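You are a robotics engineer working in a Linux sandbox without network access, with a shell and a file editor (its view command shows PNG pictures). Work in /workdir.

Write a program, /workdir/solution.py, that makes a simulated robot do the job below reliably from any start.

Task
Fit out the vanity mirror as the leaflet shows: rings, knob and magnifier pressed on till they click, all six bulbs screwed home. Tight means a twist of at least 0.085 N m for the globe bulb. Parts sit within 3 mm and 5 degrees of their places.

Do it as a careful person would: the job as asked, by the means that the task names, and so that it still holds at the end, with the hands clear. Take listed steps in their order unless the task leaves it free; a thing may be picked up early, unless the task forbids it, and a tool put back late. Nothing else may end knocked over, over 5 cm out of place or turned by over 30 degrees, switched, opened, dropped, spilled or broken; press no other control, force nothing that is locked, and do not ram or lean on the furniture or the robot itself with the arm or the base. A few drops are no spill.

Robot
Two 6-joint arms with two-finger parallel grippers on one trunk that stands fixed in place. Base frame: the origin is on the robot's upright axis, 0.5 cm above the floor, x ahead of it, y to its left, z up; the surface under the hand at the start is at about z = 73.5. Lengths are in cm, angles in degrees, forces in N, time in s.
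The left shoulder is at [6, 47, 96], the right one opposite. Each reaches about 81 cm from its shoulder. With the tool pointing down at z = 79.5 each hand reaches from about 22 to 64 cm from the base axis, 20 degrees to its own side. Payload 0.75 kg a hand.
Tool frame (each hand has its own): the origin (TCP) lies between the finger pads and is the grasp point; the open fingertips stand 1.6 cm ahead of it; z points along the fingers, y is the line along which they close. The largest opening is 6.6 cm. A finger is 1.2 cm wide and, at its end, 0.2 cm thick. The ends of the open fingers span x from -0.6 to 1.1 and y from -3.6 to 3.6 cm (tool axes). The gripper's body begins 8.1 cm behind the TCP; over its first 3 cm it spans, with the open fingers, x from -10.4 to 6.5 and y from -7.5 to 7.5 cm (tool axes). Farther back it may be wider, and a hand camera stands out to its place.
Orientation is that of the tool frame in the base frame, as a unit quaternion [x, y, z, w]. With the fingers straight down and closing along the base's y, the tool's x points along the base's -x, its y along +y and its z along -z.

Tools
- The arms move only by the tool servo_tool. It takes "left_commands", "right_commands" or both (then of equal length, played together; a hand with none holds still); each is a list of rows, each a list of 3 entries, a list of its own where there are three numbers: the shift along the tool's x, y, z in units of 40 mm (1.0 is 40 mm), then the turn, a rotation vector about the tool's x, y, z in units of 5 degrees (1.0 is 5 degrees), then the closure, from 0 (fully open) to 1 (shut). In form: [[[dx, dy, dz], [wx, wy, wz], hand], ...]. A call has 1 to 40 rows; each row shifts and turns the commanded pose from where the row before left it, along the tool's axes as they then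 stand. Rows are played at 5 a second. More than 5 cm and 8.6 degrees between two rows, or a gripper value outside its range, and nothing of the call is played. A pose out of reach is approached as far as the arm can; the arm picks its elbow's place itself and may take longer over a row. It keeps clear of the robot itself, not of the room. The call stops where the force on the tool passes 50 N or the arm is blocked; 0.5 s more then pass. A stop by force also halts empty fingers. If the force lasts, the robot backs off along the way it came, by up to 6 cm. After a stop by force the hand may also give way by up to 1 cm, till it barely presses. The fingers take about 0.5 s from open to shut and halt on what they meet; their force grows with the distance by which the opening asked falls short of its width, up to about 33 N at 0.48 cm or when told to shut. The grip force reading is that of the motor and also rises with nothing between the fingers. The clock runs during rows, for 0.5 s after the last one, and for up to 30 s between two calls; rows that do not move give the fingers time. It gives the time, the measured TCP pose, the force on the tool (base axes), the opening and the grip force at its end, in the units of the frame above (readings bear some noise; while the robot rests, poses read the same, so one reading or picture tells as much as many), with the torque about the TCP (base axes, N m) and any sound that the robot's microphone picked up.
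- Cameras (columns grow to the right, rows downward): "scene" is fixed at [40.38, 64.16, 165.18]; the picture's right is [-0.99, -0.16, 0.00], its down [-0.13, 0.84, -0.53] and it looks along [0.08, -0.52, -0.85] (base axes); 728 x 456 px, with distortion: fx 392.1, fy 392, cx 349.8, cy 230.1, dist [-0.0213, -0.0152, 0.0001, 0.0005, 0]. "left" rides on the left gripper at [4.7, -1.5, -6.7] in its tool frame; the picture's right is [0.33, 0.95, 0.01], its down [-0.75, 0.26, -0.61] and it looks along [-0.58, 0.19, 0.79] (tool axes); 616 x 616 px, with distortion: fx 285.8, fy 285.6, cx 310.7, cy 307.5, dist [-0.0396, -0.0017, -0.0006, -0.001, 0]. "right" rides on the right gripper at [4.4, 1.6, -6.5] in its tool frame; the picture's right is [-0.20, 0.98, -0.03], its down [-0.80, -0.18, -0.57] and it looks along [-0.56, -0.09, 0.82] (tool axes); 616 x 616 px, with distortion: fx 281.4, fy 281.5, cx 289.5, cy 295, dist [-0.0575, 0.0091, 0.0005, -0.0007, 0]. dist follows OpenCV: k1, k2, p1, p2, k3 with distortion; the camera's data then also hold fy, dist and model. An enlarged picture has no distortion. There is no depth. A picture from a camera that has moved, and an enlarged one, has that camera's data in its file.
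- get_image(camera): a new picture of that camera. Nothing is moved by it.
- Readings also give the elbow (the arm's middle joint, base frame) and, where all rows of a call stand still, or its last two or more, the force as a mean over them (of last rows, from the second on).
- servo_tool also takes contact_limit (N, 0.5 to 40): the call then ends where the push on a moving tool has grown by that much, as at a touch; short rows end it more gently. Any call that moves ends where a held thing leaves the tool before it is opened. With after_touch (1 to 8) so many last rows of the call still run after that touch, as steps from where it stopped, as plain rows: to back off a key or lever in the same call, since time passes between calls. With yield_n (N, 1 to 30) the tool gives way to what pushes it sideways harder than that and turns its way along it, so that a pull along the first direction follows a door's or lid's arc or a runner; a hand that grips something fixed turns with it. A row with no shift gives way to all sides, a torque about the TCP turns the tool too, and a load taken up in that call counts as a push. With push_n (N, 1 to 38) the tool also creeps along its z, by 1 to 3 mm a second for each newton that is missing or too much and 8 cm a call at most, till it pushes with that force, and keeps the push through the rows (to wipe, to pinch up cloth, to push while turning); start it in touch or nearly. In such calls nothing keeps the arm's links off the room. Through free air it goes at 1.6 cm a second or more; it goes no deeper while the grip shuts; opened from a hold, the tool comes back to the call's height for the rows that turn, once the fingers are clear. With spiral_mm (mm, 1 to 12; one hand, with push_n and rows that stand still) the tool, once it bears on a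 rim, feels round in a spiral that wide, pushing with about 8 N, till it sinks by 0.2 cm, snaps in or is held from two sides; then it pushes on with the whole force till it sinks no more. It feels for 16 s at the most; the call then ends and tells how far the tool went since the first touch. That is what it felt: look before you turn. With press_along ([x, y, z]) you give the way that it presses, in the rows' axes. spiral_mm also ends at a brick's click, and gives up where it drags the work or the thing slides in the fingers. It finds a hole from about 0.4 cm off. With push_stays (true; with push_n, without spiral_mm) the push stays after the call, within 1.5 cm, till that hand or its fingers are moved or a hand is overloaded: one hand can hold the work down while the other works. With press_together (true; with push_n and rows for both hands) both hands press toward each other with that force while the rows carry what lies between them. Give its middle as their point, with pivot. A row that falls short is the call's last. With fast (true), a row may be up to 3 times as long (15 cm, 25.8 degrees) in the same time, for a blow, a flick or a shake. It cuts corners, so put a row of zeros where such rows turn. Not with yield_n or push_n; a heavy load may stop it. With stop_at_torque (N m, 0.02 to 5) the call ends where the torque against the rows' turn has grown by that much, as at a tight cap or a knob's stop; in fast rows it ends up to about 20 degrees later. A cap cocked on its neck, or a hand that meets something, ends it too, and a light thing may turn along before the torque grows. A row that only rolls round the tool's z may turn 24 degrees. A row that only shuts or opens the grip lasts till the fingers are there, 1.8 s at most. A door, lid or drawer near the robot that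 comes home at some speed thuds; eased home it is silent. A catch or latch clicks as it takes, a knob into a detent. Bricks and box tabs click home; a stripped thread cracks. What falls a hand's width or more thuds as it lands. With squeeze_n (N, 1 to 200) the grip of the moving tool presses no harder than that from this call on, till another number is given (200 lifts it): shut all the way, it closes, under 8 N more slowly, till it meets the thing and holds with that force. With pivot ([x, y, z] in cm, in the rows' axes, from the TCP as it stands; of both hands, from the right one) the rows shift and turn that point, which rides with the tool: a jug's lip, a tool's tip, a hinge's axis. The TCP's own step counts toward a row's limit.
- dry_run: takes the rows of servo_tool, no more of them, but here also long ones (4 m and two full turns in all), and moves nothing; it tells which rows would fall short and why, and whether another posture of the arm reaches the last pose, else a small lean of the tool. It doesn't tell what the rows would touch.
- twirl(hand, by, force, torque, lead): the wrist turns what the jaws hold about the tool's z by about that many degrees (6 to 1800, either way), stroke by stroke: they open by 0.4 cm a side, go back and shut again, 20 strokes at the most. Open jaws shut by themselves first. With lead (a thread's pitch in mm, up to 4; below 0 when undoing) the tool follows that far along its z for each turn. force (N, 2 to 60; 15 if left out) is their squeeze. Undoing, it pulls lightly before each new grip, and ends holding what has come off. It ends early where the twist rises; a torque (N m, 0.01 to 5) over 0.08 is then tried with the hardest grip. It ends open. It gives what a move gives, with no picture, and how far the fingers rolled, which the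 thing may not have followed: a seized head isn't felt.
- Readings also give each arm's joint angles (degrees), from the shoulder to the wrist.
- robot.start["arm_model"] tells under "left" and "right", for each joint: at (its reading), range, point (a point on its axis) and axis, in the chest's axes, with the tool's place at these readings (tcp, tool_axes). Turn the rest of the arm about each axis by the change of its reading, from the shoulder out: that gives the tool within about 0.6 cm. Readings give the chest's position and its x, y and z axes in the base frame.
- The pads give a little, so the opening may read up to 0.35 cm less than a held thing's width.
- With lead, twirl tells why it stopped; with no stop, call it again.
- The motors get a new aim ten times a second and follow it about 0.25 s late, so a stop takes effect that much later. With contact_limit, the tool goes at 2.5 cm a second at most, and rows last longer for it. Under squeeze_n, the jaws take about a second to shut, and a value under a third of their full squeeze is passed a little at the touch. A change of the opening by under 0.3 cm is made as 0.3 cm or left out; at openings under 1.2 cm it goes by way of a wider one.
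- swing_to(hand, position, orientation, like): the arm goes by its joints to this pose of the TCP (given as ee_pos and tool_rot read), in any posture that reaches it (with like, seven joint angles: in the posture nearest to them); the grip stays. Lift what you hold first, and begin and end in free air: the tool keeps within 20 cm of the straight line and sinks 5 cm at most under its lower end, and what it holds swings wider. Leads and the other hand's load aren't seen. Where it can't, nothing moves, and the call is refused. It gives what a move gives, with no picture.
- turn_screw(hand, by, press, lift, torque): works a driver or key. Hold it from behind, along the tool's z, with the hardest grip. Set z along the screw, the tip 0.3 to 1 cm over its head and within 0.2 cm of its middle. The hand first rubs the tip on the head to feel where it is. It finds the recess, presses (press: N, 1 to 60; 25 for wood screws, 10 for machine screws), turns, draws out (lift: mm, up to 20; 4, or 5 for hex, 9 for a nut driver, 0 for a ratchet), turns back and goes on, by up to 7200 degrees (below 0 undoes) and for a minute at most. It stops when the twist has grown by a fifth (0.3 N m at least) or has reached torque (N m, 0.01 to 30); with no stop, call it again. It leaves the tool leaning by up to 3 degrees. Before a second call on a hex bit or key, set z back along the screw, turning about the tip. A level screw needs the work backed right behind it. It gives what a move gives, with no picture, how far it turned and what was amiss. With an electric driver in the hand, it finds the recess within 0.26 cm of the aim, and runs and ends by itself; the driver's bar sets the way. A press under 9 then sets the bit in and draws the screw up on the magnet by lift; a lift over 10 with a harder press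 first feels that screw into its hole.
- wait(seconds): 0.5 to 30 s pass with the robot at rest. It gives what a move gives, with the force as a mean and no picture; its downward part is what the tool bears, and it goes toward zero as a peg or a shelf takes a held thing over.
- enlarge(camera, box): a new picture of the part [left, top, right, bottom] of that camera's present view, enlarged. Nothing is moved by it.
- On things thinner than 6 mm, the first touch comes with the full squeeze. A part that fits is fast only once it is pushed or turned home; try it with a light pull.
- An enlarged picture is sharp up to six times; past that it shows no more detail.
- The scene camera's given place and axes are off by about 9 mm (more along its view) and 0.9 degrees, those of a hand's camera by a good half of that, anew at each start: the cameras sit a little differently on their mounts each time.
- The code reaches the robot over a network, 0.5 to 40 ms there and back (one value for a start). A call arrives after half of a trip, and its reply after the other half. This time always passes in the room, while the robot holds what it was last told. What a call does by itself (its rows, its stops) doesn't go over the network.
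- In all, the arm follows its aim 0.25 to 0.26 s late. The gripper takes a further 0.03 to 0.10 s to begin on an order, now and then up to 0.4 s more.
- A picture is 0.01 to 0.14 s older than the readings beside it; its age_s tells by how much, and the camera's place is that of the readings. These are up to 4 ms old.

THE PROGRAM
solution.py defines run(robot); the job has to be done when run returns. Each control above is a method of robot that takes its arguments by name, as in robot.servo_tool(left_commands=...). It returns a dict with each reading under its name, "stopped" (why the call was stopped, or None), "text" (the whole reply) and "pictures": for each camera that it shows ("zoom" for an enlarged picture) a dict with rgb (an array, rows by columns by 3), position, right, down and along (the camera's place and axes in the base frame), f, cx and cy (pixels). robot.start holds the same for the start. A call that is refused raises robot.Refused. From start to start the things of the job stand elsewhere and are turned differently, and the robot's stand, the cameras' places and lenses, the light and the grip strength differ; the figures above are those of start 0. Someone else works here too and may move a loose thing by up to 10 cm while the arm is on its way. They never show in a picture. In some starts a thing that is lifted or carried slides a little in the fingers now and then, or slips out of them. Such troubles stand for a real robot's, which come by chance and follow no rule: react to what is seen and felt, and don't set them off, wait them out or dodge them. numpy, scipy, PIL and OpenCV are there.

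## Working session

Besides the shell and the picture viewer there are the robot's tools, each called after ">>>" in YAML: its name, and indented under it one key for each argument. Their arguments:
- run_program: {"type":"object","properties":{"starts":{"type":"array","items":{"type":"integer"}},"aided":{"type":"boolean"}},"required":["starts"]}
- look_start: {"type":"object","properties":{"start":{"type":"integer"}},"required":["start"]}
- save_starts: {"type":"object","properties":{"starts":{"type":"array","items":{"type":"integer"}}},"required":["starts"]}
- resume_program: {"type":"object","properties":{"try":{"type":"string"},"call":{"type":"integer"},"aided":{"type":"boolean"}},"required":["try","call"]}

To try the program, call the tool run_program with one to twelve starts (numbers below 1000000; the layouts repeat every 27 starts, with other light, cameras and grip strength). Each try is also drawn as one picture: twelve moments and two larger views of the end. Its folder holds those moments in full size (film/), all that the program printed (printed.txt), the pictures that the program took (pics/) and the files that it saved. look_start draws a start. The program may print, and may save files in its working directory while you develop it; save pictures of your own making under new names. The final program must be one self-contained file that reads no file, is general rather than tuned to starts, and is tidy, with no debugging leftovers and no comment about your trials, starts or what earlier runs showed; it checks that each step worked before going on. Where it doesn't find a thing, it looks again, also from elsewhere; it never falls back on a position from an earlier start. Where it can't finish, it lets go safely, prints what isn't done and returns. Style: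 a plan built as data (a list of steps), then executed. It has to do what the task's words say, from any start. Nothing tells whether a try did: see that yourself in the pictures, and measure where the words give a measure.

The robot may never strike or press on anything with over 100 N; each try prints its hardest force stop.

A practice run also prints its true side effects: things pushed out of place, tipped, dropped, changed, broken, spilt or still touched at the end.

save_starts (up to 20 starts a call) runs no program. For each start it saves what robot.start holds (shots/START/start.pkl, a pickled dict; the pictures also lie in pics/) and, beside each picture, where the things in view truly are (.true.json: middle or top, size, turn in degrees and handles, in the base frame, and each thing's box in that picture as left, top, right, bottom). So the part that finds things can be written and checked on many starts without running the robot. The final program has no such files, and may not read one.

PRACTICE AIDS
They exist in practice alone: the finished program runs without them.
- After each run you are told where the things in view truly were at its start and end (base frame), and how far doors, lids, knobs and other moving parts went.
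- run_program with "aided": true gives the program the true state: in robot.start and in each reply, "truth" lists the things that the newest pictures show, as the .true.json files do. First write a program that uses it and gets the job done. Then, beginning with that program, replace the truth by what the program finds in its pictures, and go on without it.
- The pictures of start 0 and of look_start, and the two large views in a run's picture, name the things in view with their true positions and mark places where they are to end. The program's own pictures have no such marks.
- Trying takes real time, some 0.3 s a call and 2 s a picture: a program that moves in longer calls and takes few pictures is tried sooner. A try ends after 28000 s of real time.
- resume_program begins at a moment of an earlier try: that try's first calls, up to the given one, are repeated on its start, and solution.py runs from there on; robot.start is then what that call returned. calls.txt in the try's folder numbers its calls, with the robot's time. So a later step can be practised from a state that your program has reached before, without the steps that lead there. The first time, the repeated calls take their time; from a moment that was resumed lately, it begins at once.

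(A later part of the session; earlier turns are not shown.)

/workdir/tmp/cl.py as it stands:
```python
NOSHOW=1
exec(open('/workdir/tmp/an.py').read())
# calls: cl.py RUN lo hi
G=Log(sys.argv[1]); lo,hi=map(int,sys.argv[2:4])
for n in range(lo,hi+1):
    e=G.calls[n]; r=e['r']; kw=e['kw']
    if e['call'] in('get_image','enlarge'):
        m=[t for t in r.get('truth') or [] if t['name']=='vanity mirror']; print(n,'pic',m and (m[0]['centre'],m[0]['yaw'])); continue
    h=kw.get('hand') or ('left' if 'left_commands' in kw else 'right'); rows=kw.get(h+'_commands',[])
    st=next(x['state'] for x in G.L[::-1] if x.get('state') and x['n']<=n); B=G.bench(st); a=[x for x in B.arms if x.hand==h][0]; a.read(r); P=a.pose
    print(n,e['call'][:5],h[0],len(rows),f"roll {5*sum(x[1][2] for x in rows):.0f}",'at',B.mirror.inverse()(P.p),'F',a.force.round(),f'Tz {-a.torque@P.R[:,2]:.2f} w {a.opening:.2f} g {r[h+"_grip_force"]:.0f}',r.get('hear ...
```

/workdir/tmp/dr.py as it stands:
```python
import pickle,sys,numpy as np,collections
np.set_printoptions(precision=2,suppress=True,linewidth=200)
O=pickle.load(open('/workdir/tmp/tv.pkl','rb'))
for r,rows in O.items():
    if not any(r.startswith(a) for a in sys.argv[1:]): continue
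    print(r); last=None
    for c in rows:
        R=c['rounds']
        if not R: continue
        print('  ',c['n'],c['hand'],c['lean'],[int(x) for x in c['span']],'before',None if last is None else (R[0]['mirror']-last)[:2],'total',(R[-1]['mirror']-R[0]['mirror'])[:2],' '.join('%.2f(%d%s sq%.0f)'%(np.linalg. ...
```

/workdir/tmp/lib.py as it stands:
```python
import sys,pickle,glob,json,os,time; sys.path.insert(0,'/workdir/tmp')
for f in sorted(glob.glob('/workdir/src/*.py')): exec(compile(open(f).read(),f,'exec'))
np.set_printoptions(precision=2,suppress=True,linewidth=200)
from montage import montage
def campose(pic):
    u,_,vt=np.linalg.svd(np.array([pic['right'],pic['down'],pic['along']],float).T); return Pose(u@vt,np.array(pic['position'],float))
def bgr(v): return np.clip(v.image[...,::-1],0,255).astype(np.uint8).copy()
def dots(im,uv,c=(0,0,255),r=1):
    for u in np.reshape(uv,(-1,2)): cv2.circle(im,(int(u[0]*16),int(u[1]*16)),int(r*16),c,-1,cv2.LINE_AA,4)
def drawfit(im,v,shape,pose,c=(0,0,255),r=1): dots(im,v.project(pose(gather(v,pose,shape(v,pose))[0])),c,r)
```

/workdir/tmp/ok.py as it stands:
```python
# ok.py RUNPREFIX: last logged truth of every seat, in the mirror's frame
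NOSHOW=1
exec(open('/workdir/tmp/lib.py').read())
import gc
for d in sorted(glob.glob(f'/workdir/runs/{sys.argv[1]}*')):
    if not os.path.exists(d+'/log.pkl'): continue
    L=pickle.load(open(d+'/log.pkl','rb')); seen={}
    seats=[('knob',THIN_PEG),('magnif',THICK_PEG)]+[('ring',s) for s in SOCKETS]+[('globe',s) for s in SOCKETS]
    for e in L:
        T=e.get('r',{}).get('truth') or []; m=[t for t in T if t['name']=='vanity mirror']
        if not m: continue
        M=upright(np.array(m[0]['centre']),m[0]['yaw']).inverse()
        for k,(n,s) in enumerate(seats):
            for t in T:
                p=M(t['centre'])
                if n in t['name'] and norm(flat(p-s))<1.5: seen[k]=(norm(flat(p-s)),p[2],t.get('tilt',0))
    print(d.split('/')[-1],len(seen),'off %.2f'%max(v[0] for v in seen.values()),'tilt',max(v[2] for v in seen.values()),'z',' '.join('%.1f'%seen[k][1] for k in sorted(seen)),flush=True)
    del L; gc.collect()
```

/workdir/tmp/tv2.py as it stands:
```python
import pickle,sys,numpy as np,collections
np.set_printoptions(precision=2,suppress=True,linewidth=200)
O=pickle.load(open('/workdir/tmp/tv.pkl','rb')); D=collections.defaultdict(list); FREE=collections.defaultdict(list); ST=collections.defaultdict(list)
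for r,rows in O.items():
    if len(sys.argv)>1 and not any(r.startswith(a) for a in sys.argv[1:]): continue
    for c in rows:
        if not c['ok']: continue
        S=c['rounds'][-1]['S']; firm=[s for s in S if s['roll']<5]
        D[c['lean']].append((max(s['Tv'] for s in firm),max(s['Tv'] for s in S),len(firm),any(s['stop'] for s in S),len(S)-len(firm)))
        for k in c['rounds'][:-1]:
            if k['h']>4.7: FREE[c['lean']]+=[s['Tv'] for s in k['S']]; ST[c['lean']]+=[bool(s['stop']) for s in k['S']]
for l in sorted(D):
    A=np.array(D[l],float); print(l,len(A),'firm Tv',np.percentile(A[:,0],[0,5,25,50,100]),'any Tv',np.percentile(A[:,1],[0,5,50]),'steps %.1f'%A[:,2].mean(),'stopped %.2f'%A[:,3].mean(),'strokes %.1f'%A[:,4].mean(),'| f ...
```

```bash
cd /workdir && cat src/i_fitter.py
```

```text
# ---------------------------------------------------------------- fitting the parts

PRESSING_OPENINGS = {KNOB: 1.2, MAGNIFIER: 2.0, RING: 2.8}
LENIENCIES = np.linspace(0.0, 1.0, 10) ** 2
GLOBE_ON_AXIS, GLOBE_ON_PADS = np.array([[0.12, 0.0, 0.1], [0.26, 0.0, 0.1]])
SINKING = THREAD_PITCH / 360.0
RUNNING_SQUEEZE, TIGHTENING_SQUEEZES, TWIST_WANTED = 4.5, (12, 12, 12, 15, 15, 18), 0.21


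def swivelled(view, load, tool):
    """The few poses that match the view best, of all into which a part can turn and slide between the pads."""
    kind, own = load.kind, load.pose
    if kind is BULB:
        globe = best_shift(view, globe_contours, tool @ own, tool.R.T[::2], 1.0)
        globe = fit_pose(view, globe_contours, tool @ own, spread([0.2] * 3, [0.1] * 3), start=globe).pose
        marks = range(-30, 31, 5)
        poses = [globe @ Pose(turn(by), np.zeros(3)) for by in np.transpose(combinations(marks, marks, (0,)))]
    else:
        middle, square = Z * kind.height / 2.0, turn_between(own.R[:, 2], own.R[:, 2] * [1, 0, 1]) @ own.R
        poses = [tool @ anchored(turn(Y * by) @ square, middle, own(middle) * [1, 0, 1]) for by in range(-48, 49, 6)]
        poses = [best_shift(view, kind.raised_contours, pose, tool.R.T[::2], 1.2) for pose in poses]
    counts = np.array([len(gather(view, pose, kind.raised_contours(view, pose))[0]) for pose in poses])
    merits = [contrast(view, kind.raised_contours, pose, np.zeros((1, 3)), 4.0)[0] for pose in poses]
    return [poses[k] for k in np.argsort(merits * ramp(counts, 0.0, 0.7 * counts.max()))[-10:]]


def strokes(angle, span):
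    """Rolls, back and on, that together turn by this angle and stay within the span."""
    count = math.ceil(angle / (span[1] - span[0]))
    stroke = angle / count
    return [(np.clip(-0.5 * stroke, span[0], span[1] - stroke), stroke)] + [(-stroke, stroke)] * (count - 1)


class Fitter(Bench):
    """The moves by which parts are brought to the mirror and made fast."""

    # ------------------------------------------------------------ getting about

    def travel(self, arm, goal):
        """Brings the tool down to a pose, by the shortest of some ways that clears everything."""
        body = [finger_points(arm.opening), GRIPPER_BODY] + (arm.load.outside() if arm.load else [])
        body, terrain, ways = np.concatenate(body), self.terrain(), []
        for level in (8.0, 12.0, 17.0, 23.0):
            start, end = (arm.raised(pose, max(self.table + level - pose.p[2], 0.0)) for pose in (arm.pose, goal))
            first, last = arm.joints(start), arm.joints(end)
            for stops in ([first, last], [first, HOME + WAIST * first[0], HOME + WAIST * last[0], last]):
                path = [q for ends in zip(stops, stops[1:]) for q in arm.arc(*ends)]
                hazard = terrain.hazard(np.array([self.calibration.tool(arm.hand, q)(body) for q in path]))
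                ways.append((hazard + 0.02 * (len(path) + level), start, path))
        _, start, path = min(ways, key=lambda way: way[0])
        if norm(start.p - arm.pose.p) > 0.3:
            arm.glide(start, 2.5)
        arm.move(path + path[-1:])
        arm.restate_command()
        arm.glide(goal, 2.0)

    def go_home(self, arm):
        if not arm.at_home:
            self.travel(arm, self.calibration.tool(arm.hand, HOME))

    def make_way_for(self, arm):
        self.go_home(next(other for other in self.arms if other is not arm))

    def come_over(self, arm, goal):
        """Comes to well above a pose on the mirror, and looks at the mirror from where the camera overlooks it."""
        back = -unit(flat(goal.R[:, 2])) * min(10.0 * math.tan(math.radians(max(lean_of(goal) - 15.0, 0.0))), 7.0)
        lookouts = [arm.raised(goal.shifted(share * back), 5.0) for share in (1.0, 0.5, 0.0)]
        lookout = min(lookouts, key=lambda pose: np.isinf(arm.strain(pose)) or pose.p[2] < lookouts[-1].p[2] - 0.5)
        self.make_way_for(arm)
        self.travel(arm, lookout)
        view = self.sight_mirror(arm)
        if norm(flat(arm.pose.p - goal.p)) > 1.0:
            arm.glide(arm.raised(goal, 4.0), 2.5)
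        return view

    def sight_mirror(self, arm, insisting=True):
        """Looks at the mirror from where the arm stands and measures what it carries."""
        view = arm.look()
        found = self.follow_mirror(view, arm.carried())
        if arm.load:
            self.measure_load(arm, view)
        if insisting and not found and self.blindness(arm, arm.pose) < 1.0:
            raise Trouble("the mirror is not where it was")
        return view

    # ------------------------------------------------------------ picking up and laying down

    def locate(self, arm, part):
        """The pose of a loose part, seen from just above it. Where it was missed before and the look over the
        table has found it again, a faint outline will do."""
        view, kind = arm.look(), part.kind
        if self.faces_mirror(view):
            self.follow_mirror(view)
        view.place()
        shape = globe_contours if kind is BULB else kind.contours
        confirmed = self.misses_at(kind, part.pose.p) > 0
        start = best_shift(view, shape, part.pose, [X, Y], 0.5 if confirmed else 2.0)
        start = best_shift(view, shape, start, [X, Y], 0.4)
        fit = fit_pose(view, shape, start, spread(0.4, 0.4, 0.3 if kind is BULB else 0.08, [0.3] * 3), (8, 6, 4, 3, 2))
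        clear = fit.support > 0.45 and contrast(view, shape, fit.pose, np.zeros((1, 3)))[0] > kind.distinctness + 0.05
        mounted = any(norm(flat(other.pose.p - fit.pose.p)) < 1.5 for other in self.mounted() if other.kind is kind)
        if mounted or not clear and not confirmed:
            self.missed.append(copy.copy(part))
            raise Trouble(f"the {kind.name} is no longer where it was")
        if kind is not BULB:
            return upright([*fit.pose.p[:2], max(fit.pose.p[2], self.support_under(fit.pose.p) - 0.2)])
        pose = self.lie_of_bulb([view], fit.pose.p, part.pose)
        return fit_pose(view, bulb_contours, pose, spread([0.1] * 3, [5.0] * 3), (10, 8, 6, 4, 3)).pose

    def pick(self, move, leniency):
        """Lifts the part and tells whether it did; it doesn't if the part lies too differently for this hold."""
        arm, part, kind = move.arm, move.part, move.part.kind
        before, grasp = part.pose, part.pose @ move.hold
        self.make_way_for(arm)
        arm.grip(FULL_OPENING)
        self.travel(arm, hovering(grasp))
        part.pose = self.locate(arm, part)
        grasp = Pose(turn_between(before.R[:, 2], part.pose.R[:, 2]) @ before.R, part.pose.p) @ move.hold
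        change = max(norm(part.pose.p - before.p) / 0.7, angle_between(part.pose.R[:, 2], before.R[:, 2]) / 12.0)
        usable = np.isfinite(efforts(arm, grasp[None], kind.opening, self.terrain(without=part))[0])
        if change > leniency + (1.0 if usable else 0.25):
            return False
        arm.grip(kind.opening)
        arm.settle(grasp)
        arm.grip(0.0, kind.squeeze)
        if not kind.fills(arm.opening, excess=0.1):
            self.give_up_on(arm, part)
        self.loose.remove(part)
        held = arm.pose.inverse() @ part.pose
        arm.load = Part(kind, Pose(held.R, held.p * [1.0, 0.0, 1.0]))
        arm.rise(6.0)
        self.measure_load(arm, arm.look())
        return True

    def draw_near(self, step):
        """Nips a part that lies too far off for a grip, and drags it over the table toward the arm. What is
        out of reach time and again may not be such a part at all, and is passed over in later searches."""
        for _ in range(2):
            move = Router(self, step).best_nip()
            if move is None:
                self.missed += [part for part in self.loose if part.kind is step.kind and self.setbacks > 1]
                raise Trouble(f"no {step.kind.name} lies where it can be taken")
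            arm, part = move.arm, move.part
            self.make_way_for(arm)
            arm.grip(FULL_OPENING)
            self.travel(arm, hovering(part.pose @ move.hold))
            part.pose = self.locate(arm, part)
        kind, nip, way = part.kind, part.pose @ move.hold, DRAG * unit(flat(shoulder(arm.hand) - part.pose.p))
        arm.grip(kind.opening)
        arm.settle(nip)
        arm.grip(0.0, 8)
        if arm.opening < kind.radius:
            self.give_up_on(arm, part)
        arm.follow(arm.line(nip.shifted(way), 0.5), free=False)
        part.pose = part.pose.shifted(way)
        self.release(arm, kind)

    def give_up_on(self, arm, part):
        arm.open_to(part.kind.opening)
        self.missed.append(copy.copy(part))
        raise Trouble(f"the fingers missed the {part.kind.name}")

    def measure_load(self, arm, view):
        """Finds how the part sits in the fingers; it may have slid."""
        kind, expected, tool = arm.load.kind, arm.carried().pose, arm.pose
        if not kind.fills(arm.opening):
            arm.load = None
            raise Trouble(f"the {kind.name} has left the fingers")
        view.place()
        axes = np.kron(np.eye(2), tool.R)
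        doubt = axes @ spread(0.15, 0.08, 0.15, [4.0] * 3 if kind is BULB else [0.7, 2.5, 0.7]) @ axes.T
        fit = fit_pose(view, kind.raised_contours, expected, doubt, (8, 5, 3, 2, 2))
        if fit.support < 0.72:
            starts = swivelled(view, arm.load, tool)
            fits = [fit_pose(view, kind.raised_contours, start, 4.0 * doubt, (8, 5, 3, 2, 2)) for start in starts]
            fit = max([fit] + [other for other in fits if other.support > max(fit.support + 0.12, 0.7)
                               and other.matches > fit.matches], key=lambda other: other.support)
        if fit.support > 0.5:
            arm.load.pose = tool.inverse() @ fit.pose

    def lay_down(self, arm, pose):
        kind, goal, height = arm.load.kind, pose @ arm.load.pose.inverse(), pose.p[2] - self.support_under(pose.p)
        self.travel(arm, arm.raised(goal, 4.0))
        view = arm.look()
        if self.faces_mirror(view):
            self.follow_mirror(view, arm.carried())
        self.measure_load(arm, view)
        rotation = turn_between(goal.R @ arm.load.pose.R[:, 2], pose.R[:, 2]) @ goal.R
        place = np.r_[pose.p[:2], self.support_under(pose.p) + height]
        arm.settle(anchored(rotation, arm.load.pose.p, place - 0.1 * Z))
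        self.loose.append(Part(kind, Pose(pose.R, np.r_[arm.carried().pose.p[:2], place[2]])))
        self.release(arm, kind)

    def release(self, arm, kind):
        posture = arm.q
        arm.grip(kind.opening)
        arm.load = None
        arm.centre(posture)
        arm.follow(arm.line(hovering(arm.pose), 1.5), free=False)
        self.calibration.loosen_mirror(0.1, 0.3)

    # ------------------------------------------------------------ putting on

    def put_on(self, arm, step):
        """Slides the carried part onto its peg or socket and lets go. Where it lands on the rim it is felt into
        place, unless it is so far off that it would tip in the fingers; then it is set down anew."""
        kind, step.askew = step.kind, False
        planned, allowance = Router(self, step).seating_rotation(arm), np.zeros(3)

        def over(height):
            rotation = turn_between(planned @ arm.load.pose.R[:, 2], Z) @ planned
            return anchored(rotation, arm.load.pose.p, self.mirror(step.seat) + allowance + Z * height)

        def offset():
            return arm.carried().pose.p - self.mirror(step.seat)

        for near_enough in np.linspace(0.09, 0.22, 9):
            if angle_between(planned @ arm.load.pose.R[:, 2], Z) > 4.0:
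                planned = Router(self, step).seating_rotation(arm)
            self.come_over(arm, over(kind.entering + 2.0))
            arm.glide(over(kind.entering + 2.0))
            self.sight_mirror(arm)
            arm.follow(arm.line(over(kind.entering - 0.5), 1.0), free=False)
            for _ in range(2 * (kind is BULB)):
                if kind.entering - 0.35 < offset()[2] < kind.entering:
                    arm.follow(arm.line(over(kind.entering - 0.5), 1.0), free=False)
            if offset()[2] < kind.entering - 0.28:
                arm.follow(arm.line(over(kind.resting - 0.2), 0.5), free=False)
            begun = offset()[2] < kind.entering + (0.3 if norm(offset()[:2]) < near_enough else -0.28)
            allowance = np.clip(allowance - 0.45 * flat(offset()), -0.2, 0.2)
            if kind is not BULB and begun and offset()[2] > kind.resting + 0.25:
                arm.feel_round()
                self.calibration.loosen_mirror(0.1, 0.3)
            self.calibration.loosen_mirror(0.05, 0.15)
            if offset()[2] < kind.resting + 0.5:
                self.sight_mirror(arm, insisting=False)
            step.placed = self.clicked or offset()[2] < kind.resting + 0.35 and norm(offset()[:2]) < 0.4
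            if step.placed:
                if kind is BULB:
                    self.start_thread(arm, step)
                return self.release(arm, kind)
            arm.back_off(kind.entering + 4.5 - offset()[2])
            self.sight_mirror(arm, insisting=False)
        raise Trouble(f"the {kind.name} does not go on")

    def start_thread(self, arm, step):
        """Turns the carried bulb a little about its axis, as far as there is room, so that it can't lift out."""
        globe = np.r_[arm.carried().pose.p[:2], self.mirror.p[2] + BULB.resting - 0.3]
        tools = anchored(spin(-Z, np.arange(0.0, 29.0, 4.0)) @ arm.pose.R, arm.load.pose.p, globe)
        costs = efforts(arm, tools, BULB.opening, self.terrain_before(step))
        count = leading(costs[1:] < costs[0] + 4.5)
        if count:
            arm.follow(arm.line(tools[count], 0.5), free=False)

    def bring(self, step):
        """Brings a part to the step's seat, laying it down between if one hold doesn't get it there."""
        for leniency in LENIENCIES:
            move = Router(self, step).best_move()
            if move is None:
                self.draw_near(step)
            elif self.pick(move, leniency):
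                if move.relay is None:
                    return self.put_on(move.arm, step)
                self.lay_down(move.arm, move.relay)
        raise Trouble(f"no {step.kind.name} could be brought to its place")

    def bring_out_bulbs(self):
        """Lays those bulbs on the open table which the parts on the mirror would wall in."""
        step = next(step for step in self.plan if step.kind is BULB)
        for leniency in LENIENCIES:
            move = Router(self, step).way_out()
            if move is None:
                return
            if self.pick(move, leniency):
                self.lay_down(move.arm, move.relay)

    # ------------------------------------------------------------ making fast

    def press(self, step):
        """Presses a part down with the fingertips, harder and harder, till it clicks."""
        opening, rise = PRESSING_OPENINGS[step.kind], Z * (step.kind.resting + step.kind.height)
        towards, leans = combinations(YAWS, LEANS)
        tips = TIP_CORNERS[1] - 0.52 * X * (leans[:, None] == 0.0)
        tools, terrain = anchored(leaning(rise, towards, leans).R, tips, self.mirror(step.seat) + rise), self.terrain()
        costs = np.array([efforts(arm, tools.shifted(0.8 * Z), opening, terrain) + arm.at_home
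                          + self.blindness(arm, tools.shifted(3.0 * Z)) for arm in self.arms])
        if not np.isfinite(costs).any():
            raise Trouble(f"the {step.kind.name} is out of reach")
        which, k = np.unravel_index(costs.argmin(), costs.shape)
        arm = self.arms[which]

        def over(height):
            return anchored(tools.R[k], tips[k], self.mirror(step.seat) + rise + Z * height)

        view = self.come_over(arm, over(2.0))
        seated = self.mirror @ upright(step.seat + Z * step.kind.resting)
        fit = fit_pose(view, step.kind.raised_contours, seated, spread([0.1] * 3, [1.0] * 3), (4, 3, 2, 2))
        step.askew = fit.support < 0.48
        if step.askew:
            raise Trouble(f"the {step.kind.name} sits askew")
        arm.grip(opening)
        for near_enough in (0.3, 0.3, 0.4, np.inf):
            path = arm.line(over(-0.15), 1.0)
            arm.follow(path + path[-1:] * 2, free=False)
            if norm(flat(arm.pose(tips[k]) - seated.p)) < near_enough:
                break
            arm.back_off(4.0)
        touching, unloaded = arm.command, arm.force
        for force in range(6, 48, 4):
            if self.clicked or arm.stopped or arm.force[2] > 42.0:
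                break
            lacking = np.clip(force * Z - (arm.force - unloaded), -6.0, 6.0)
            arm.send([arm.command + arm.bear_down(arm.pose(tips[k]), -lacking)] * 4)
        arm.send([0.5 * (touching + arm.command), touching])
        arm.back_off(3.0)
        self.calibration.loosen_mirror(0.15, 0.5)
        if not self.clicked:
            raise Trouble(f"the {step.kind.name} did not click")

    def screwing_pose(self, step):
        """The arm and tool rotation for turning a bulb, how far the tool can roll to each side, and how widely
        the fingers can open meanwhile."""
        terrain, rolls, choices = self.terrain_before(step), np.arange(-168.0, 169.0, 6.0), []
        globe, middle = self.mirror(step.seat) + Z * SCREWED_HOME, len(rolls) // 2
        for arm in self.arms:
            towards, leans = combinations(outward(arm.hand, globe) + np.arange(-45, 46, 15), (0, 8, *range(15, 51, 5)))
            tools = anchored(leaning(globe, towards[:, None], leans[:, None], rolls).R, GLOBE_ON_AXIS, globe)
            costs = efforts(arm, tools, BULB.opening, terrain)
            costs[(np.abs(tools.R[..., 2, 1]) > 0.27) | (costs > costs[:, middle, None] + 3.5)] = np.inf
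            for k in np.flatnonzero(np.isfinite(costs[:, middle])):
                first = middle - leading(np.isfinite(costs[k, middle - 1::-1]))
                last = middle + leading(np.isfinite(costs[k, middle + 1:]))
                span, stroke = (rolls[first], rolls[last]), tools[k, first:last + 1]
                if span[1] - span[0] >= 30.0:
                    slowness = 150.0 / ((span[1] - span[0]) * math.cos(math.radians(leans[k])))
                    roomy = [wide for wide in (5.7, 6.2) if terrain.cramp(stroke, wide).max() <= 2.0]
                    opening = max(roomy, default=BULB.opening)
                    choices.append((costs[k, middle] + slowness + arm.at_home, arm, tools.R[k, middle], span, opening))
        if not choices:
            raise Trouble("the bulb is out of reach")
        return min(choices, key=lambda choice: choice[0])[1:]

    def around_globe(self, step, rotation, height, long_strokes=False):
        """The tool's pose for turning a bulb. Long strokes draw the light mirror toward their axis, so for them
        the hand keeps a little toward where the socket first stood."""
        globe = self.mirror(step.seat) + Z * height
        if not long_strokes:
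            return anchored(rotation, GLOBE_ON_PADS, globe)
        way_back = flat(self.mirror_at_first(step.seat) - globe)
        return anchored(rotation, GLOBE_ON_AXIS, globe + 0.22 * ramp(norm(way_back), 0.5, 2.0) * unit(way_back))

    def bulb_height(self, arm, step, expected):
        view = self.sight_mirror(arm)
        globe = upright(self.mirror(step.seat) + Z * expected)
        start = best_shift(view, globe_contours, globe, [Z, np.zeros(3)], 0.8, 1.5)
        fit = fit_pose(view, globe_contours, start, spread(0.04, 0.04, 0.3, [0.1] * 3), (5, 3, 2, 2))
        if fit.support < 0.4:
            raise Trouble("the bulb is not in its socket")
        return fit.pose.p[2] - self.mirror.p[2]

    def screw(self, step):
        """Runs a bulb down with a light grip, looking between rounds how far it has sunk. Near the end it owes the
        rest of the way and some more, in which the pads slip; then the bulb has to take the wanted twist."""
        arm, rotation, (low, high), opening = self.screwing_pose(step)
        upright_share, spare = -rotation[2, 2], 120.0 + 220.0 * norm(flat(rotation[:, 2]))
        squeeze, owed, ending = RUNNING_SQUEEZE, np.inf, False
        at = functools.partial(self.around_globe, step, rotation)
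        self.come_over(arm, at(BULB.resting + 2.0))
        arm.grip(FULL_OPENING)
        arm.glide(hovering(at(BULB.resting)))
        height = self.bulb_height(arm, step, BULB.resting)
        for _ in range(16):
            left = max(height - SCREWED_HOME, 0.0) / SINKING
            ending |= left < 140.0
            owed = min(owed, left + spare) if ending else np.inf
            angle = owed if ending else min(left - 50.0, 660.0)
            span = (max(low, -30.0), min(high - 6.0, 24.0)) if ending else (low, high)
            way_in = arm.line(at(height - 0.5 * min(angle, left) * SINKING, span[1] - span[0] > 120.0), 1.0)
            arm.grip(opening)
            arm.follow(way_in)
            rolls = strokes(angle / upright_share, span)
            rolled = upright_share * self.turn_bulb(arm, way_in[-1], rolls, opening, squeeze)
            owed, sinking = owed - rolled, min(rolled, left) * SINKING
            run_down = owed < 20.0
            twist = self.tighten(arm, self.mirror(step.seat)) if run_down else 0.0
            self.wind_back(arm, way_in[-1], SIDE[arm.hand] * (way_in[-1] - arm.q)[5], opening)
            arm.follow(arm.line(hovering(at(BULB.resting)), 1.5), free=False)
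            arm.restate_command()
            arm.grip(FULL_OPENING)
            self.calibration.loosen_mirror(0.15, 0.6)
            before, height = height, self.bulb_height(arm, step, height - sinking)
            if min(before, height) < SCREWED_HOME + 0.15 and twist >= 0.8 * TWIST_WANTED:
                return
            if run_down or not ending and before - height < 0.4 * sinking:
                squeeze, owed = min(squeeze + 2.5, TIGHTENING_SQUEEZES[0]), np.inf
        raise Trouble("the bulb does not get tight")

    @staticmethod
    def wind_back(arm, posture, angle, opening):
        """Opens the fingers and rolls them round the globe without touching it."""
        arm.grip(opening, RUNNING_SQUEEZE)
        arm.centre(posture)
        arm.roll(angle, opening, RUNNING_SQUEEZE)
        arm.centre(posture)

    def turn_bulb(self, arm, posture, rolls, opening, squeeze):
        """Plays the strokes till one is stopped or loses the globe, and tells how far the fingers rolled on it."""
        rolled = 0.0
        for back, on in rolls:
            self.wind_back(arm, posture, back, opening)
            start = arm.q
            arm.roll(on, 0.0, squeeze)
            on_globe = arm.opening > 1.6 * GLOBE_RADIUS
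            rolled += on_globe * abs(arm.q - start)[5]
            if arm.stopped or not on_globe:
                break
        return rolled

    @staticmethod
    def tighten(arm, socket):
        """Rolls on a little at a time with a firm grip, and tells the greatest twist about the socket's axis."""
        twist = 0.0
        for squeeze in TIGHTENING_SQUEEZES:
            arm.roll(2.0, 0.0, squeeze)
            twist = max(twist, (arm.torque + np.cross(arm.pose.p - socket, arm.force) / 100.0)[2])
            if twist >= TWIST_WANTED:
                break
        return twist

    # ------------------------------------------------------------ the plan

    def recover(self):
        """Lays down what is still carried, takes the hands clear and looks over the table again."""
        self.setbacks += 1
        for arm in self.arms:
            arm.shunned += [] if arm.at_home else [arm.q]
        self.let_go()
        self.survey()

    def let_go(self):
        """Lays down what the hands hold, unless it is stuck where it is, and takes them home."""
        for arm in sorted(self.arms, key=lambda arm: arm.at_home):
            if arm.load and arm.load.kind.fills(arm.opening) and arm.stops_in_a_row < 3:
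                self.lay_down(arm, Router(self, Step(arm.load.kind, np.zeros(3))).resting_place(arm))
            arm.load = None
            arm.open_to(max(arm.opening + 1.6, 3.4))
            self.go_home(arm)
            arm.grip(FULL_OPENING)

    def make_plan(self):
        """The leaflet's steps in their order. Of the sockets, those that both arms can hardly reach come first,
        then those farthest from the bulbs' arm, so that no fitted bulb stands in the way."""
        bulbs = [part.pose.p for part in self.loose if part.kind is BULB]
        hand = min(SIDE, key=lambda side: sum(radius(side, place) for place in bulbs))
        sockets = sorted(SOCKETS, key=lambda socket: -radius(hand, self.mirror(socket)))
        sockets.sort(key=lambda socket: min(radius(side, self.mirror(socket)) for side in SIDE) < EASY_REACH)
        return ([Step(KNOB, THIN_PEG), Step(MAGNIFIER, THICK_PEG)]
                + [Step(RING, socket) for socket in sockets] + [Step(BULB, socket) for socket in sockets])

    def begin_afresh(self):
        self.setbacks = 0
        for arm in self.arms:
            arm.shunned, arm.clicked = [], False

    def carry_out(self, step):
        if any(arm.load for arm in self.arms):
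            raise Trouble("a hand is still full")
        if not step.placed:
            self.bring(step)
        if step.kind is BULB:
            self.screw(step)
        elif not self.clicked:
            self.press(step)
        step.done = True
```

```bash
cd /workdir && python tmp/tv.py 072 2>&1 | tail -5; python tmp/tv2.py 072 2>&1 | tail -15; python tmp/ok.py 072 2>&1 | tail -15; cat runs/072_start685/printed.txt | tail
```

```text
0 45 firm Tv [0.2  0.23 0.28 0.37 0.67] any Tv [0.2  0.23 0.37] steps 1.4 stopped 0.09 strokes 3.6 | free 93 [-0.05 -0.02  0.03  0.07  0.24] stops 1
8 5 firm Tv [0.22 0.23 0.27 0.31 0.41] any Tv [0.23 0.24 0.31] steps 1.8 stopped 0.00 strokes 3.4 | free 10 [0.01 0.01 0.04 0.11 0.16] stops 0
15 14 firm Tv [0.22 0.22 0.29 0.41 0.74] any Tv [0.22 0.22 0.41] steps 1.4 stopped 0.14 strokes 3.4 | free 42 [-0.05 -0.03  0.02  0.07  0.08] stops 4
20 3 firm Tv [0.22 0.23 0.28 0.34 0.37] any Tv [0.22 0.23 0.34] steps 1.0 stopped 0.33 strokes 2.7 | free 24 [-0.04 -0.03  0.03  0.06  0.07] stops 4
30 1 firm Tv [0.33 0.33 0.33 0.33 0.33] any Tv [0.33 0.33 0.33] steps 1.0 stopped 0.00 strokes 4.0 | free 15 [-0.12 -0.06  0.04  0.07  0.1 ] stops 1
35 2 firm Tv [0.34 0.34 0.35 0.35 0.36] any Tv [0.34 0.34 0.35] steps 1.0 stopped 0.00 strokes 6.5 | free 32 [-0.06  0.    0.04  0.07  0.08] stops 1
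40 2 firm Tv [0.32 0.33 0.36 0.4  0.47] any Tv [0.32 0.33 0.4 ] steps 1.0 stopped 0.00 strokes 8.5 | free 23 [-0.03 -0.01  0.05  0.09  0.12] stops 2
072_start624 14 off 0.15 tilt 0 z 1.3 1.2 1.1 1.1 1.1 1.1 1.1 1.1 3.7 3.7 3.7 3.7 3.7 3.7
072_start669 14 off 0.13 tilt 0 z 1.4 1.3 1.2 1.2 1.2 1.2 1.2 1.2 3.8 3.8 3.8 3.8 3.8 3.8
072_start679 14 off 0.11 tilt 0 z 1.4 1.3 1.2 1.2 1.2 1.2 1.2 1.2 3.8 3.8 3.8 3.8 3.8 3.8
072_start680 14 off 0.13 tilt 0 z 1.4 1.2 1.1 1.1 1.1 1.1 1.1 1.1 3.8 3.8 3.8 3.8 3.8 3.8
072_start681 14 off 0.10 tilt 0 z 1.4 1.3 1.2 1.2 1.2 1.2 1.2 1.2 3.8 3.8 3.8 3.8 3.8 3.8
072_start682 12 off 0.08 tilt 0 z 1.4 1.3 1.2 1.2 1.2 1.2 1.2 1.2 3.8 3.8 3.8 3.8
072_start683 14 off 0.11 tilt 0 z 1.4 1.3 1.2 1.2 1.2 1.2 1.2 1.2 3.8 3.8 3.8 3.8 3.8 3.8
072_start684 14 off 0.12 tilt 0 z 1.4 1.3 1.2 1.2 1.2 1.2 1.2 1.2 3.8 3.8 3.8 3.8 3.8 3.8
072_start685 14 off 0.13 tilt 0 z 1.4 1.3 1.2 1.2 1.2 1.2 1.2 1.2 3.8 3.8 3.8 3.8 3.8 3.8
072_start686 12 off 0.12 tilt 0 z 1.4 1.3 1.2 1.2 1.2 1.2 1.2 1.2 3.8 3.8 3.8 3.8
072_start687 14 off 0.19 tilt 0 z 1.4 1.3 1.2 1.2 1.2 1.2 1.2 1.2 3.8 3.8 3.8 3.8 3.8 3.8
072_start688 14 off 0.14 tilt 0 z 1.4 1.3 1.2 1.2 1.2 1.2 1.2 1.2 3.8 3.8 3.8 3.8 3.8 3.8
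Setback: the mirror is not where it was
The mirror is fitted out.
calls 1071 pics 177 t 1839 cpu 71
```

```bash
cd /workdir && python tmp/an.py 072_start685 0 1100 | grep -B40 -A12 -m1 "not where" | cut -c1-220
```

```text
301   press
308  mirror True 0.85 467 [-0.   -0.03 -0.   -0.06]
      311 None snap
313 == ring [-11.6  -8. ] t 468
313 move 2.6 right [ 48.   -20.    74.13] lean 30  
321  mirror True 0.76 281 [ 0.01  0.02  0.   -0.01]
321  locate 0.97 [-0.   -0.15  0.03  0.    0.    0.  ]
326  load 0.95 133 [-0.   -0.   -0.01 -0.2   0.15  0.13] w3.61
326   put_on
331  mirror True 0.95 276 [-0.    0.02 -0.   -0.03]
331  load 0.98 136 [ 0.01 -0.   -0.01  0.11  0.07 -0.07] w3.61
334  mirror True 0.93 168 [-0.01  0.01  0.    0.03]
334  load 0.99 139 [-0.01  0.    0.01 -0.13 -0.16  0.03] w3.61
337  mirror True 0.80 56 [-0.01  0.02 -0.    0.01]
337  load 0.86 122 [ 0.01  0.01 -0.01 -0.11  0.27  0.05] w3.61
339   press
346  mirror True 0.86 363 [ 0.02 -0.06  0.01  0.02]
      349 None snap
351 == bulb [11.6  9. ] t 535
351 move 8.3 left [54.93 42.19 76.06] lean 30  
356  locate 0.96 [ 0.03 -0.08  0.    0.37 -0.31  0.62]
361  load 0.93 73 [-0.05  0.03  0.02 -0.49  0.51 -0.22] w3.72
361   put_on
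366  mirror True 0.99 156 [-0.01  0.02 -0.   -0.1 ]
366  load 0.92 73 [-0.    0.01  0.02 -0.81  1.58  0.29] w3.67
369  mirror True 0.99 132 [ 0.   -0.    0.01  0.  ]
369  load 0.98 79 [ 0.05 -0.01 -0.12 -0.87  1.03  0.71] w3.65
372  mirror True 0.92 115 [-0.04  0.07  0.01 -0.08]
372  load 0.85 62 [-0.01 -0.01  0.03 -0.53  1.48 -0.12] w3.65
375  screw right lean 0 [np.float64(-168.0), np.float64(162.0)]
383  mirror True 0.83 149 [-0.02  0.05 -0.   -0.05]
386  mirror True 0.67 131 [-0. -0. -0.  0.]
386   bulb_height 5.456 0.94
401  mirror True 0.89 160 [-0.05 -0.1  -0.   -0.23]
401   bulb_height 4.921 0.90
416  mirror True 0.88 165 [-0.02  0.03 -0.    0.01]
416   bulb_height 4.636 0.88
      430 stopped in row 9 (right hand): the held thing left the tool; the commanded pose is now the measured one None
431   tighten 0.479 0.88
441  mirror False 0.27 141 [0. 0. 0. 0.]
441 !sight_mirror the mirror is not where it was
441 !bulb_height the mirror is not where it was
441 !screw the mirror is not where it was
441   recover
490  mirror True 0.23 136 [  1.89   1.08  -0.   -10.86]
490  mirror True 0.98 431 [0.   0.01 0.   0.01]
490  mirror True 0.95 551 [ 0.01 -0.03 -0.    0.01]
490  mirror True 0.96 567 [-0.    0.01  0.   -0.  ]
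490  mirror True 0.92 358 [0. 0. 0. 0.]
490  mirror True 0.90 465 [ 0.   -0.   -0.01  0.01]
490  mirror True 0.96 547 [0.01 0.01 0.01 0.01]
490  mirror True 0.93 476 [-0.01  0.01  0.   -0.  ]
490 == bulb [11.6  9. ] t 759
```

```bash
cd /workdir && python tmp/cl.py 072_start685 416 442 | cut -c1-250; python tmp/dr.py 072_start685 | cut -c1-200 | head -60
```

```text
416 pic ([43.4, 0.2, 76.3], -95.0)
417 servo r 3 roll 0 at [11.5   9.2  10.02] F [-1. -1. -3.] Tz 0.01 w 6.20 g 0  
418 servo r 9 roll -0 at [11.39  9.12  4.7 ] F [1. 2. 2.] Tz 0.00 w 6.20 g 0  
419 servo r 6 roll 0 at [11.39  9.11  4.66] F [1. 0. 2.] Tz 0.03 w 6.20 g 0  
420 servo r 3 roll -24 at [11.49  8.97  4.15] F [5. 4. 2.] Tz -0.05 w 6.20 g 0  
421 servo r 9 roll 48 at [11.57  8.99  4.1 ] F [-1. -1.  1.] Tz 0.16 w 3.52 g 4  
422 servo r 6 roll 0 at [11.5   8.98  4.19] F [-9. -7.  0.] Tz 0.05 w 6.23 g 0  
423 servo r 4 roll -48 at [11.47  8.95  4.14] F [-4. -5.  1.] Tz -0.03 w 6.23 g 0  
424 servo r 9 roll 48 at [11.56  9.09  4.13] F [-0. -4. -1.] Tz 0.06 w 3.52 g 3  
425 servo r 6 roll 0 at [11.52  9.05  4.13] F [0. 0. 1.] Tz 0.01 w 6.23 g 0  
426 servo r 4 roll -48 at [11.52  8.96  4.14] F [-6. -4. -0.] Tz -0.03 w 6.23 g 0  
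427 servo r 9 roll 48 at [11.55  8.93  3.99] F [-3. -3. -0.] Tz 0.09 w 3.41 g 2  
428 servo r 6 roll 0 at [11.5   8.94  3.99] F [1. 1. 1.] Tz 0.04 w 6.20 g 0  
429 servo r 4 roll -48 at [11.49  8.84  3.99] F [-7. -6.  0.] Tz -0.03 w 6.20 g 0  
430 servo r 9 roll 48 at [11.58  9.06  3.88] F [-2. -0.  4.] Tz 0.04 w 3.32 g 13  stopped in row 9 (right hand): the held thing left the tool;
431 servo r 2 roll 2 at [11.58  9.06  3.88] F [-1. -2.  3.] Tz 0.48 w 3.30 g 13  
432 servo r 6 roll 0 at [11.58  9.07  3.88] F [-1. -1.  0.] Tz 0.05 w 6.20 g 0  
433 servo r 4 roll 0 at [11.2   9.56  5.91] F [-2. -1. -4.] Tz 0.01 w 6.20 g 0  
434 servo r 4 roll -0 at [11.2   9.47  5.57] F [4. 5. 2.] Tz -0.03 w 6.20 g 0  
435 servo r 4 roll -0 at [11.26  9.35  5.44] F [6. 4. 1.] Tz -0.00 w 6.20 g 0  
436 servo r 3 roll -23 at [11.27  9.35  5.44] F [2. 3. 1.] Tz -0.03 w 6.20 g 0  
437 servo r 4 roll -0 at [11.42  9.27  5.08] F [6. 5. 0.] Tz -0.05 w 6.20 g 0  
438 servo r 7 roll -2 at [11.24  9.3  11.28] F [-2. -2. -3.] Tz -0.01 w 6.20 g 0  
439 swing r 0 roll 0 at [11.21  9.32 11.43] F [8. 6. 2.] Tz -0.01 w 6.20 g 0  
440 servo r 3 roll 0 at [11.27  9.24 11.53] F [-4. -4. -1.] Tz -0.01 w 6.60 g 0  
441 pic ([45.3, 1.4, 76.3], -106.0)
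442 servo r 3 roll 0 at [11.27  9.24 11.53] F [-8. -6. -2.] Tz -0.01 w 6.60 g 0  
072_start685
   490 right 15 [-168, 108] before None total [1.95 0.57] 0.11(2 sq4) 0.04(2 sq4) 2.20(4T sq4) 0.14(2 sq4) 0.20(1 sq4) 0.13(1T sq4)
   567 right 0 [-168, 162] before [0.03 0.01] total [ 0.7  -0.53] 0.19(2 sq4) 0.22(1 sq4) 0.78(4T sq4)
   650 left 15 [-168, 168] before [ 0.02 -0.04] total [-0.12  0.09] 0.19(3 sq4) 0.14(2 sq4) 0.18(2 sq4) 0.20(3T sq4)
   750 left 20 [-48, 48] before [0.   0.03] total [ 0.21 -0.39] 0.06(8 sq4) 0.04(2 sq4) 0.03(1 sq4) 0.08(3 sq4) 0.59(5T sq4)
   906 left 0 [-168, 168] before [0.03 0.02] total [-1.37  0.94] 0.21(2 sq4) 0.10(2 sq4) 1.38(3T sq4)
   1007 left 0 [-168, 168] before [0.   0.08] total [-0.33  0.01] 0.18(2 sq4) 0.14(1 sq4) 0.04(5T sq4)
```

```bash
cd /workdir && cat src/e_arm.py; cat src/j_run.py
```

```text
# ---------------------------------------------------------------- arms

LOWEST = np.array([-170.0, -100.0, 25.0, -160.0, 10.0, -171.0])
HIGHEST = np.array([170.0, 70.0, 150.0, 160.0, 121.0, 171.0])
EASY_MARGINS, SPARE_MARGINS = np.array([[10.0, 3.0, 12.0, 30.0, 25.0, 12.0], [4.0, 4.0, 13.0, 10.0, 7.0, 8.0]])
TUCKED, FOLDED, HOME, STRETCHED = np.array([[0.0, -15.0, 120.0, 0.0, 100.0, 0.0], [0.0, -15.0, 120.0, 0.0, 77.0, 0.0],
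                                            [0.0, 2.0, 103.0, 0.0, 75.0, 0.0], [0.0, 35.0, 54.0, 0.0, 91.0, 0.0]])
WAIST, TWIST = np.eye(6)[[0, 5]]


def refined(hand, q, tool, turn_spread):
    """Joint readings made finer by a reading of the tool's pose."""
    weights = 1.0 / np.square([0.01] * 3 + [turn_spread] * 3)
    slopes, stiffness = jacobian(hand, q), np.eye(6) / 0.04 ** 2
    pull = slopes.T * weights
    return q + np.linalg.solve(pull @ slopes + stiffness, pull @ forward(hand, q).step_to(tool))


def closure_for(opening):
    return float(np.clip(1.0 - opening / FULL_OPENING, 0.0, 1.0))


def camera_pose(picture):
    left, _, right = np.linalg.svd(np.array([picture["right"], picture["down"], picture["along"]], float).T)
    return Pose(left @ right, np.array(picture["position"], float))


class Arm:
    """One arm, led along paths of joint angles. A soft joint trails its command by its friction, so each
    joint's command leads it by as much as it has been found to need in that direction."""

    STIFFNESS = np.array([4.0, 4.5, 4.0, 2.0, 2.5, 0.3])
    USUAL_LEADS = np.array([[0.15, -0.2, 0.0, 0.2, 0.2, 0.1], [-0.15, -2.2, -0.65, -0.2, -0.35, -0.1]])
    NEGLIGIBLE = np.array([0.015, 0.015, 0.025, 0.05, 0.05, 0.1])

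    def __init__(self, robot, hand, calibration):
        self.robot, self.hand, self.calibration = robot, hand, calibration
        self.closure, self.clicked, self.palette, self.load, self.shunned = 0.0, False, None, None, []
        self.stops_in_a_row = 0
        self.read(robot.start)
        self.q = np.delete(robot.start["arm_model"][hand]["at"], 2).astype(float)
        self.command, self.way, self.leads = self.q.copy(), -np.ones(6), self.USUAL_LEADS.copy()
        self.given_mount = forward(hand, self.q).inverse() @ camera_pose(robot.start["pictures"][hand])
        self.mount = self.given_mount

    def read(self, reply):
        def reading(name):
            return np.array(reply[f"{self.hand}_{name}"], float)

        tool = Pose(Rotation.from_quat(reading("tool_rot")).as_matrix(), reading("ee_pos"))
        self.q = refined(self.hand, np.delete(reading("joint angles"), 2), tool, 0.05)
        self.force = reading("mean force" if f"{self.hand}_mean force" in reply else "wrist_force")
        self.torque, self.opening = reading("torque"), float(reading("grip_width"))
        self.stopped = reply.get("stopped")
        self.stops_in_a_row = self.stops_in_a_row + 1 if self.stopped else 0
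        self.listen(reply)

    def listen(self, reply):
        self.clicked |= any(sound in str(reply.get("heard")) for sound in ("snap", "click"))

    @property
    def pose(self):
        return self.calibration.tool(self.hand, self.q)

    @property
    def at_home(self):
        return bool(np.abs(self.q - HOME).max() < 6.0)

    def carried(self):
        """The load, which is kept in the tool's frame, as it stands in the room."""
        return self.load and replace(self.load, pose=self.pose @ self.load.pose)

    def strain(self, poses):
        """How near the arm is at each of these true tool poses to its limits, or to a posture in which something
        went wrong; infinite beyond the limits."""
        q = self.calibration.joints(self.hand, poses)
        room = np.minimum(q - LOWEST, HIGHEST - q)
        cost = 3.0 * np.sum(ramp(room, EASY_MARGINS, 0.0) ** 2, axis=-1) + (q[..., 3] / 110.0) ** 2
        for posture in self.shunned:
            cost += 4.0 * ramp(np.linalg.norm(q - posture, axis=-1), 70.0, 0.0)
        return np.where(np.all(room >= 0.0, axis=-1), cost, np.inf)

    def reaches(self, pose):
        q = self.calibration.joints(self.hand, pose)
        return bool(np.all((q > LOWEST - SPARE_MARGINS) & (q < HIGHEST + SPARE_MARGINS)))

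    def joints(self, pose):
        """The joint readings for a true tool pose."""
        if not self.reaches(pose):
            raise Trouble(f"the {self.hand} arm cannot reach that far")
        return self.calibration.joints(self.hand, pose)

    def jump(self, goal):
        """Swings to these joint readings by the robot's own means, which also makes its command known."""
        tool = forward(self.hand, goal)
        self.read(self.robot.swing_to(hand=self.hand, position=list(tool.p), like=list(np.insert(goal, 2, 0.0)),
                                      orientation=list(Rotation.from_matrix(tool.R).as_quat())))
        self.command = np.array(goal, float)

    def restate_command(self):
        """Takes out the drift that many rows leave in the command, unless the robot declines the swing."""
        with contextlib.suppress(self.robot.Refused):
            self.jump(self.command)

    def play(self, rows, command, **options):
        """Plays rows that end at this command, unless they are stopped."""
        self.read(self.robot.servo_tool(**{f"{self.hand}_commands": rows}, **options))
        self.command = self.q.copy() if self.stopped else command

    def send(self, commands, **options):
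        """Plays commanded joint angles, one row for each; a step too long for a row is split."""
        rows, ends, before = [], [], self.command
        for command in commands:
            step = forward(self.hand, before).step_to(forward(self.hand, command))
            pieces = int(max(norm(step[:3]) / 4.5, norm(step[3:]) / 7.8)) + 1
            for end in segment(before, command, pieces + 1)[1:]:
                shift = forward(self.hand, before).inverse() @ forward(self.hand, end)
                rows.append([list(shift.p / 4.0), list(turn_of(shift.R) / 5.0), self.closure])
                ends.append(end)
                before = end
        for first in range(0, len(rows), 40):
            self.play(rows[first:first + 40], ends[first:first + 40][-1], **options)
            if self.stopped:
                return False
        return True

    def lead(self):
        return np.where(self.way > 0.0, self.leads[0], self.leads[1])

    def follow(self, path, free=True, **options):
        """Moves through these joint readings and tells whether it got through unstopped. On short ways
        through free air it learns the leads."""
        start, reached, command, commands = self.q, self.q, self.command, []
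        for q in path:
            moving = (np.abs(q - reached) > self.NEGLIGIBLE) | (self.way * (q - reached) > 0.0) & (reached != start)
            self.way = np.where(moving, np.sign(q - reached), self.way)
            reached = np.where(moving, q, reached)
            command = np.where(moving, reached + self.lead(), command)
            commands.append(command)
        if not self.send(commands, **options):
            return False
        if free and len(path) < 10:
            slid = (self.way * (self.q - start) > 0.3) & (self.way == [[1.0], [-1.0]])
            self.leads += 0.17 * slid * (self.command - self.q - self.lead())
        return True

    def move(self, path):
        """Follows a path through free air."""
        if not self.follow(path):
            raise Trouble(f"the {self.hand} arm was stopped: {self.stopped}")

    def arc(self, start, goal):
        """The joint readings along the even way between two postures."""
        length = norm(forward(self.hand, goal).p - forward(self.hand, start).p)
        return list(segment(start, goal, int(max(length / 3.2, np.abs(goal - start).max() / 6.0)) + 2)[1:])

    def swing(self, goal):
        self.move(self.arc(self.q, goal) + [goal])

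    def line(self, goal, pace):
        """The joint readings along the straight way to a pose, easing out at the end."""
        start = self.pose
        step = start.step_to(goal)
        count = int(max(norm(step[:3]) / pace, norm(step[3:]) / 5.0)) + 1
        shares = np.r_[np.arange(1, count) / count, 1.0 - 0.5 / count, 1.0 - 0.2 / count, 1.0, 1.0]
        return [self.joints(start.nudged(share * step)) for share in shares]

    def glide(self, goal, pace=1.5):
        self.move(self.line(goal, pace))

    def settle(self, goal):
        """Comes straight down to a pose, and aims beyond it where friction keeps the hand too high or aside."""
        beyond = np.zeros(3)
        for _ in range(3):
            self.follow(self.line(goal.shifted(beyond), 1.0), free=False)
            off = self.pose.p - goal.p
            beyond = np.clip(beyond - 0.8 * off, -0.8, 0.8)
            if off[2] < 0.28 and norm(flat(off)) < 0.45 or self.stopped or not self.reaches(goal.shifted(beyond)):
                break

    def centre(self, posture):
        """Brings the open hand back to its place in a posture if it has sprung aside or up, or sagged far."""
        for _ in range(3):
            way_back = (posture - self.q) * (1.0 - TWIST)
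            off = self.pose.p - self.calibration.tool(self.hand, self.q + way_back).p
            if norm(flat(off)) > 0.35 or not -0.8 < off[2] < 0.4:
                self.follow([self.q + share * way_back for share in (0.5, 0.8, 1.0, 1.0)])

    def raised(self, pose, by):
        """The pose lifted by as much of this as the arm can."""
        lifts = np.linspace(0.0, by, 12)
        return pose.shifted(Z * max([0.0] + [h for h in lifts if np.isfinite(self.strain(pose.shifted(Z * h)))]))

    def rise(self, by):
        self.glide(self.raised(self.pose, by), 2.0)

    def back_off(self, by):
        """Rises from a touch."""
        self.follow(self.line(self.raised(self.pose, by), 1.5), free=False)

    def grip(self, opening, squeeze=200):
        self.closure = closure_for(opening)
        self.send([self.command] * (3 if squeeze == 200 else 6), squeeze_n=squeeze)

    def open_to(self, opening):
        """Opens the fingers; if they are caught in a ring, they are drawn out of it first."""
        self.grip(opening)
        if self.opening < 2.2 < opening - 1.0:
            self.grip(0.0)
            self.back_off(4.0)
            self.grip(opening)

    def roll(self, angle, opening, squeeze):
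        """Sets the fingers and then rolls about the tool's z."""
        count, waits = int(abs(angle) / 22.0) + 1, 5 * (closure_for(opening) != self.closure)
        self.closure = closure_for(opening)
        steps = [0.0] * waits + [angle / count] * count + [0.0]
        self.play([[[0.0, 0.0, 0.0], [0.0, 0.0, step / 5.0], self.closure] for step in steps],
                  self.command + TWIST * SIDE[self.hand] * angle, squeeze_n=squeeze)

    def feel_round(self):
        """Bears down and feels round in a spiral till what the fingers hold sinks into place."""
        rows = [[[0.0, 0.0, 0.0], [0.0, 0.0, 0.0], self.closure]] * 3
        self.play(rows, self.command, push_n=8, spiral_mm=3, press_along=list(-self.pose.R[2]))
        if not self.stopped:
            self.jump(self.q)

    def bear_down(self, point, force):
        """The change of the command that adds this force at a point which rests on something."""
        _, points, axes = links(self.hand, self.q)
        return np.cross(axes, point - points) @ force / 100.0 / self.STIFFNESS

    def look(self):
        reply = self.robot.get_image(camera=self.hand)
        self.listen(reply)
        picture = reply["pictures"][self.hand]
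        self.q = refined(self.hand, self.q, camera_pose(picture) @ self.given_mount.inverse(), 0.02)
        view = HandView(picture, self)
        view.place()
        return view

    def find_mount(self, views):
        """Learns from the open fingers' outline how the camera truly sits on the hand."""
        view, tool = copy.copy(views[0]), upright(np.zeros(3))
        view.image = np.max([other.image for other in views], axis=0)
        view.pose, view.covered = self.given_mount, np.zeros_like(view.covered)
        start = best_shift(view, open_fingers, tool, view.pose.R.T[:2], 1.3, 3.0, np.arange(-1.8, 1.9, 0.3))
        fit = fit_pose(view, open_fingers, tool, spread([0.6] * 3, [0.3] * 3), (12, 8, 5, 3, 2), start)
        self.mount = fit.pose.inverse() @ self.given_mount
        return fit.support


class HandView(View):
    """A picture from a hand's camera, which can be placed anew when more is known of the arm."""

    def __init__(self, picture, arm):
        super().__init__(picture)
        self.arm, self.q, self.opening = arm, arm.q, arm.opening

    def place(self):
        tool = self.arm.calibration.tool(self.arm.hand, self.q)
        self.pose = tool @ self.arm.mount
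        self.covered[:] = 0
        cover_fingers(self, tool, self.opening)


def attempt(action, robot):
    """Runs an action and tells whether it worked. A picture that can't be made sense of is a setback, too."""
    try:
        action()
        return True
    except (Trouble, robot.Refused, ValueError, IndexError, cv2.error) as trouble:
        print(f"Setback: {trouble}")
        return False


def persist(action, fitter, robot, times):
    """Tries an action up to so many times, looking over the table after each setback."""
    fitter.begin_afresh()
    for _ in range(times):
        if attempt(action, robot):
            return
        attempt(fitter.recover, robot)


def run(robot):
    fitter = Fitter(robot)
    if not any(attempt(fitter.get_to_know, robot) for _ in range(3)):
        print("Not done: nothing was fitted.")
        return
    fitter.plan = fitter.make_plan()
    persist(fitter.bring_out_bulbs, fitter, robot, 3)
    for step in fitter.plan:
        if all(other.done for other in fitter.plan[:fitter.plan.index(step)] if other.seat is step.seat):
            persist(lambda: fitter.carry_out(step), fitter, robot, 7)
    for _ in range(3):
        if attempt(fitter.let_go, robot):
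            break
    undone = [step.kind.name for step in fitter.plan if not step.done]
    print(f"Not done: {', '.join(undone)}." if undone else "The mirror is fitted out.")
```

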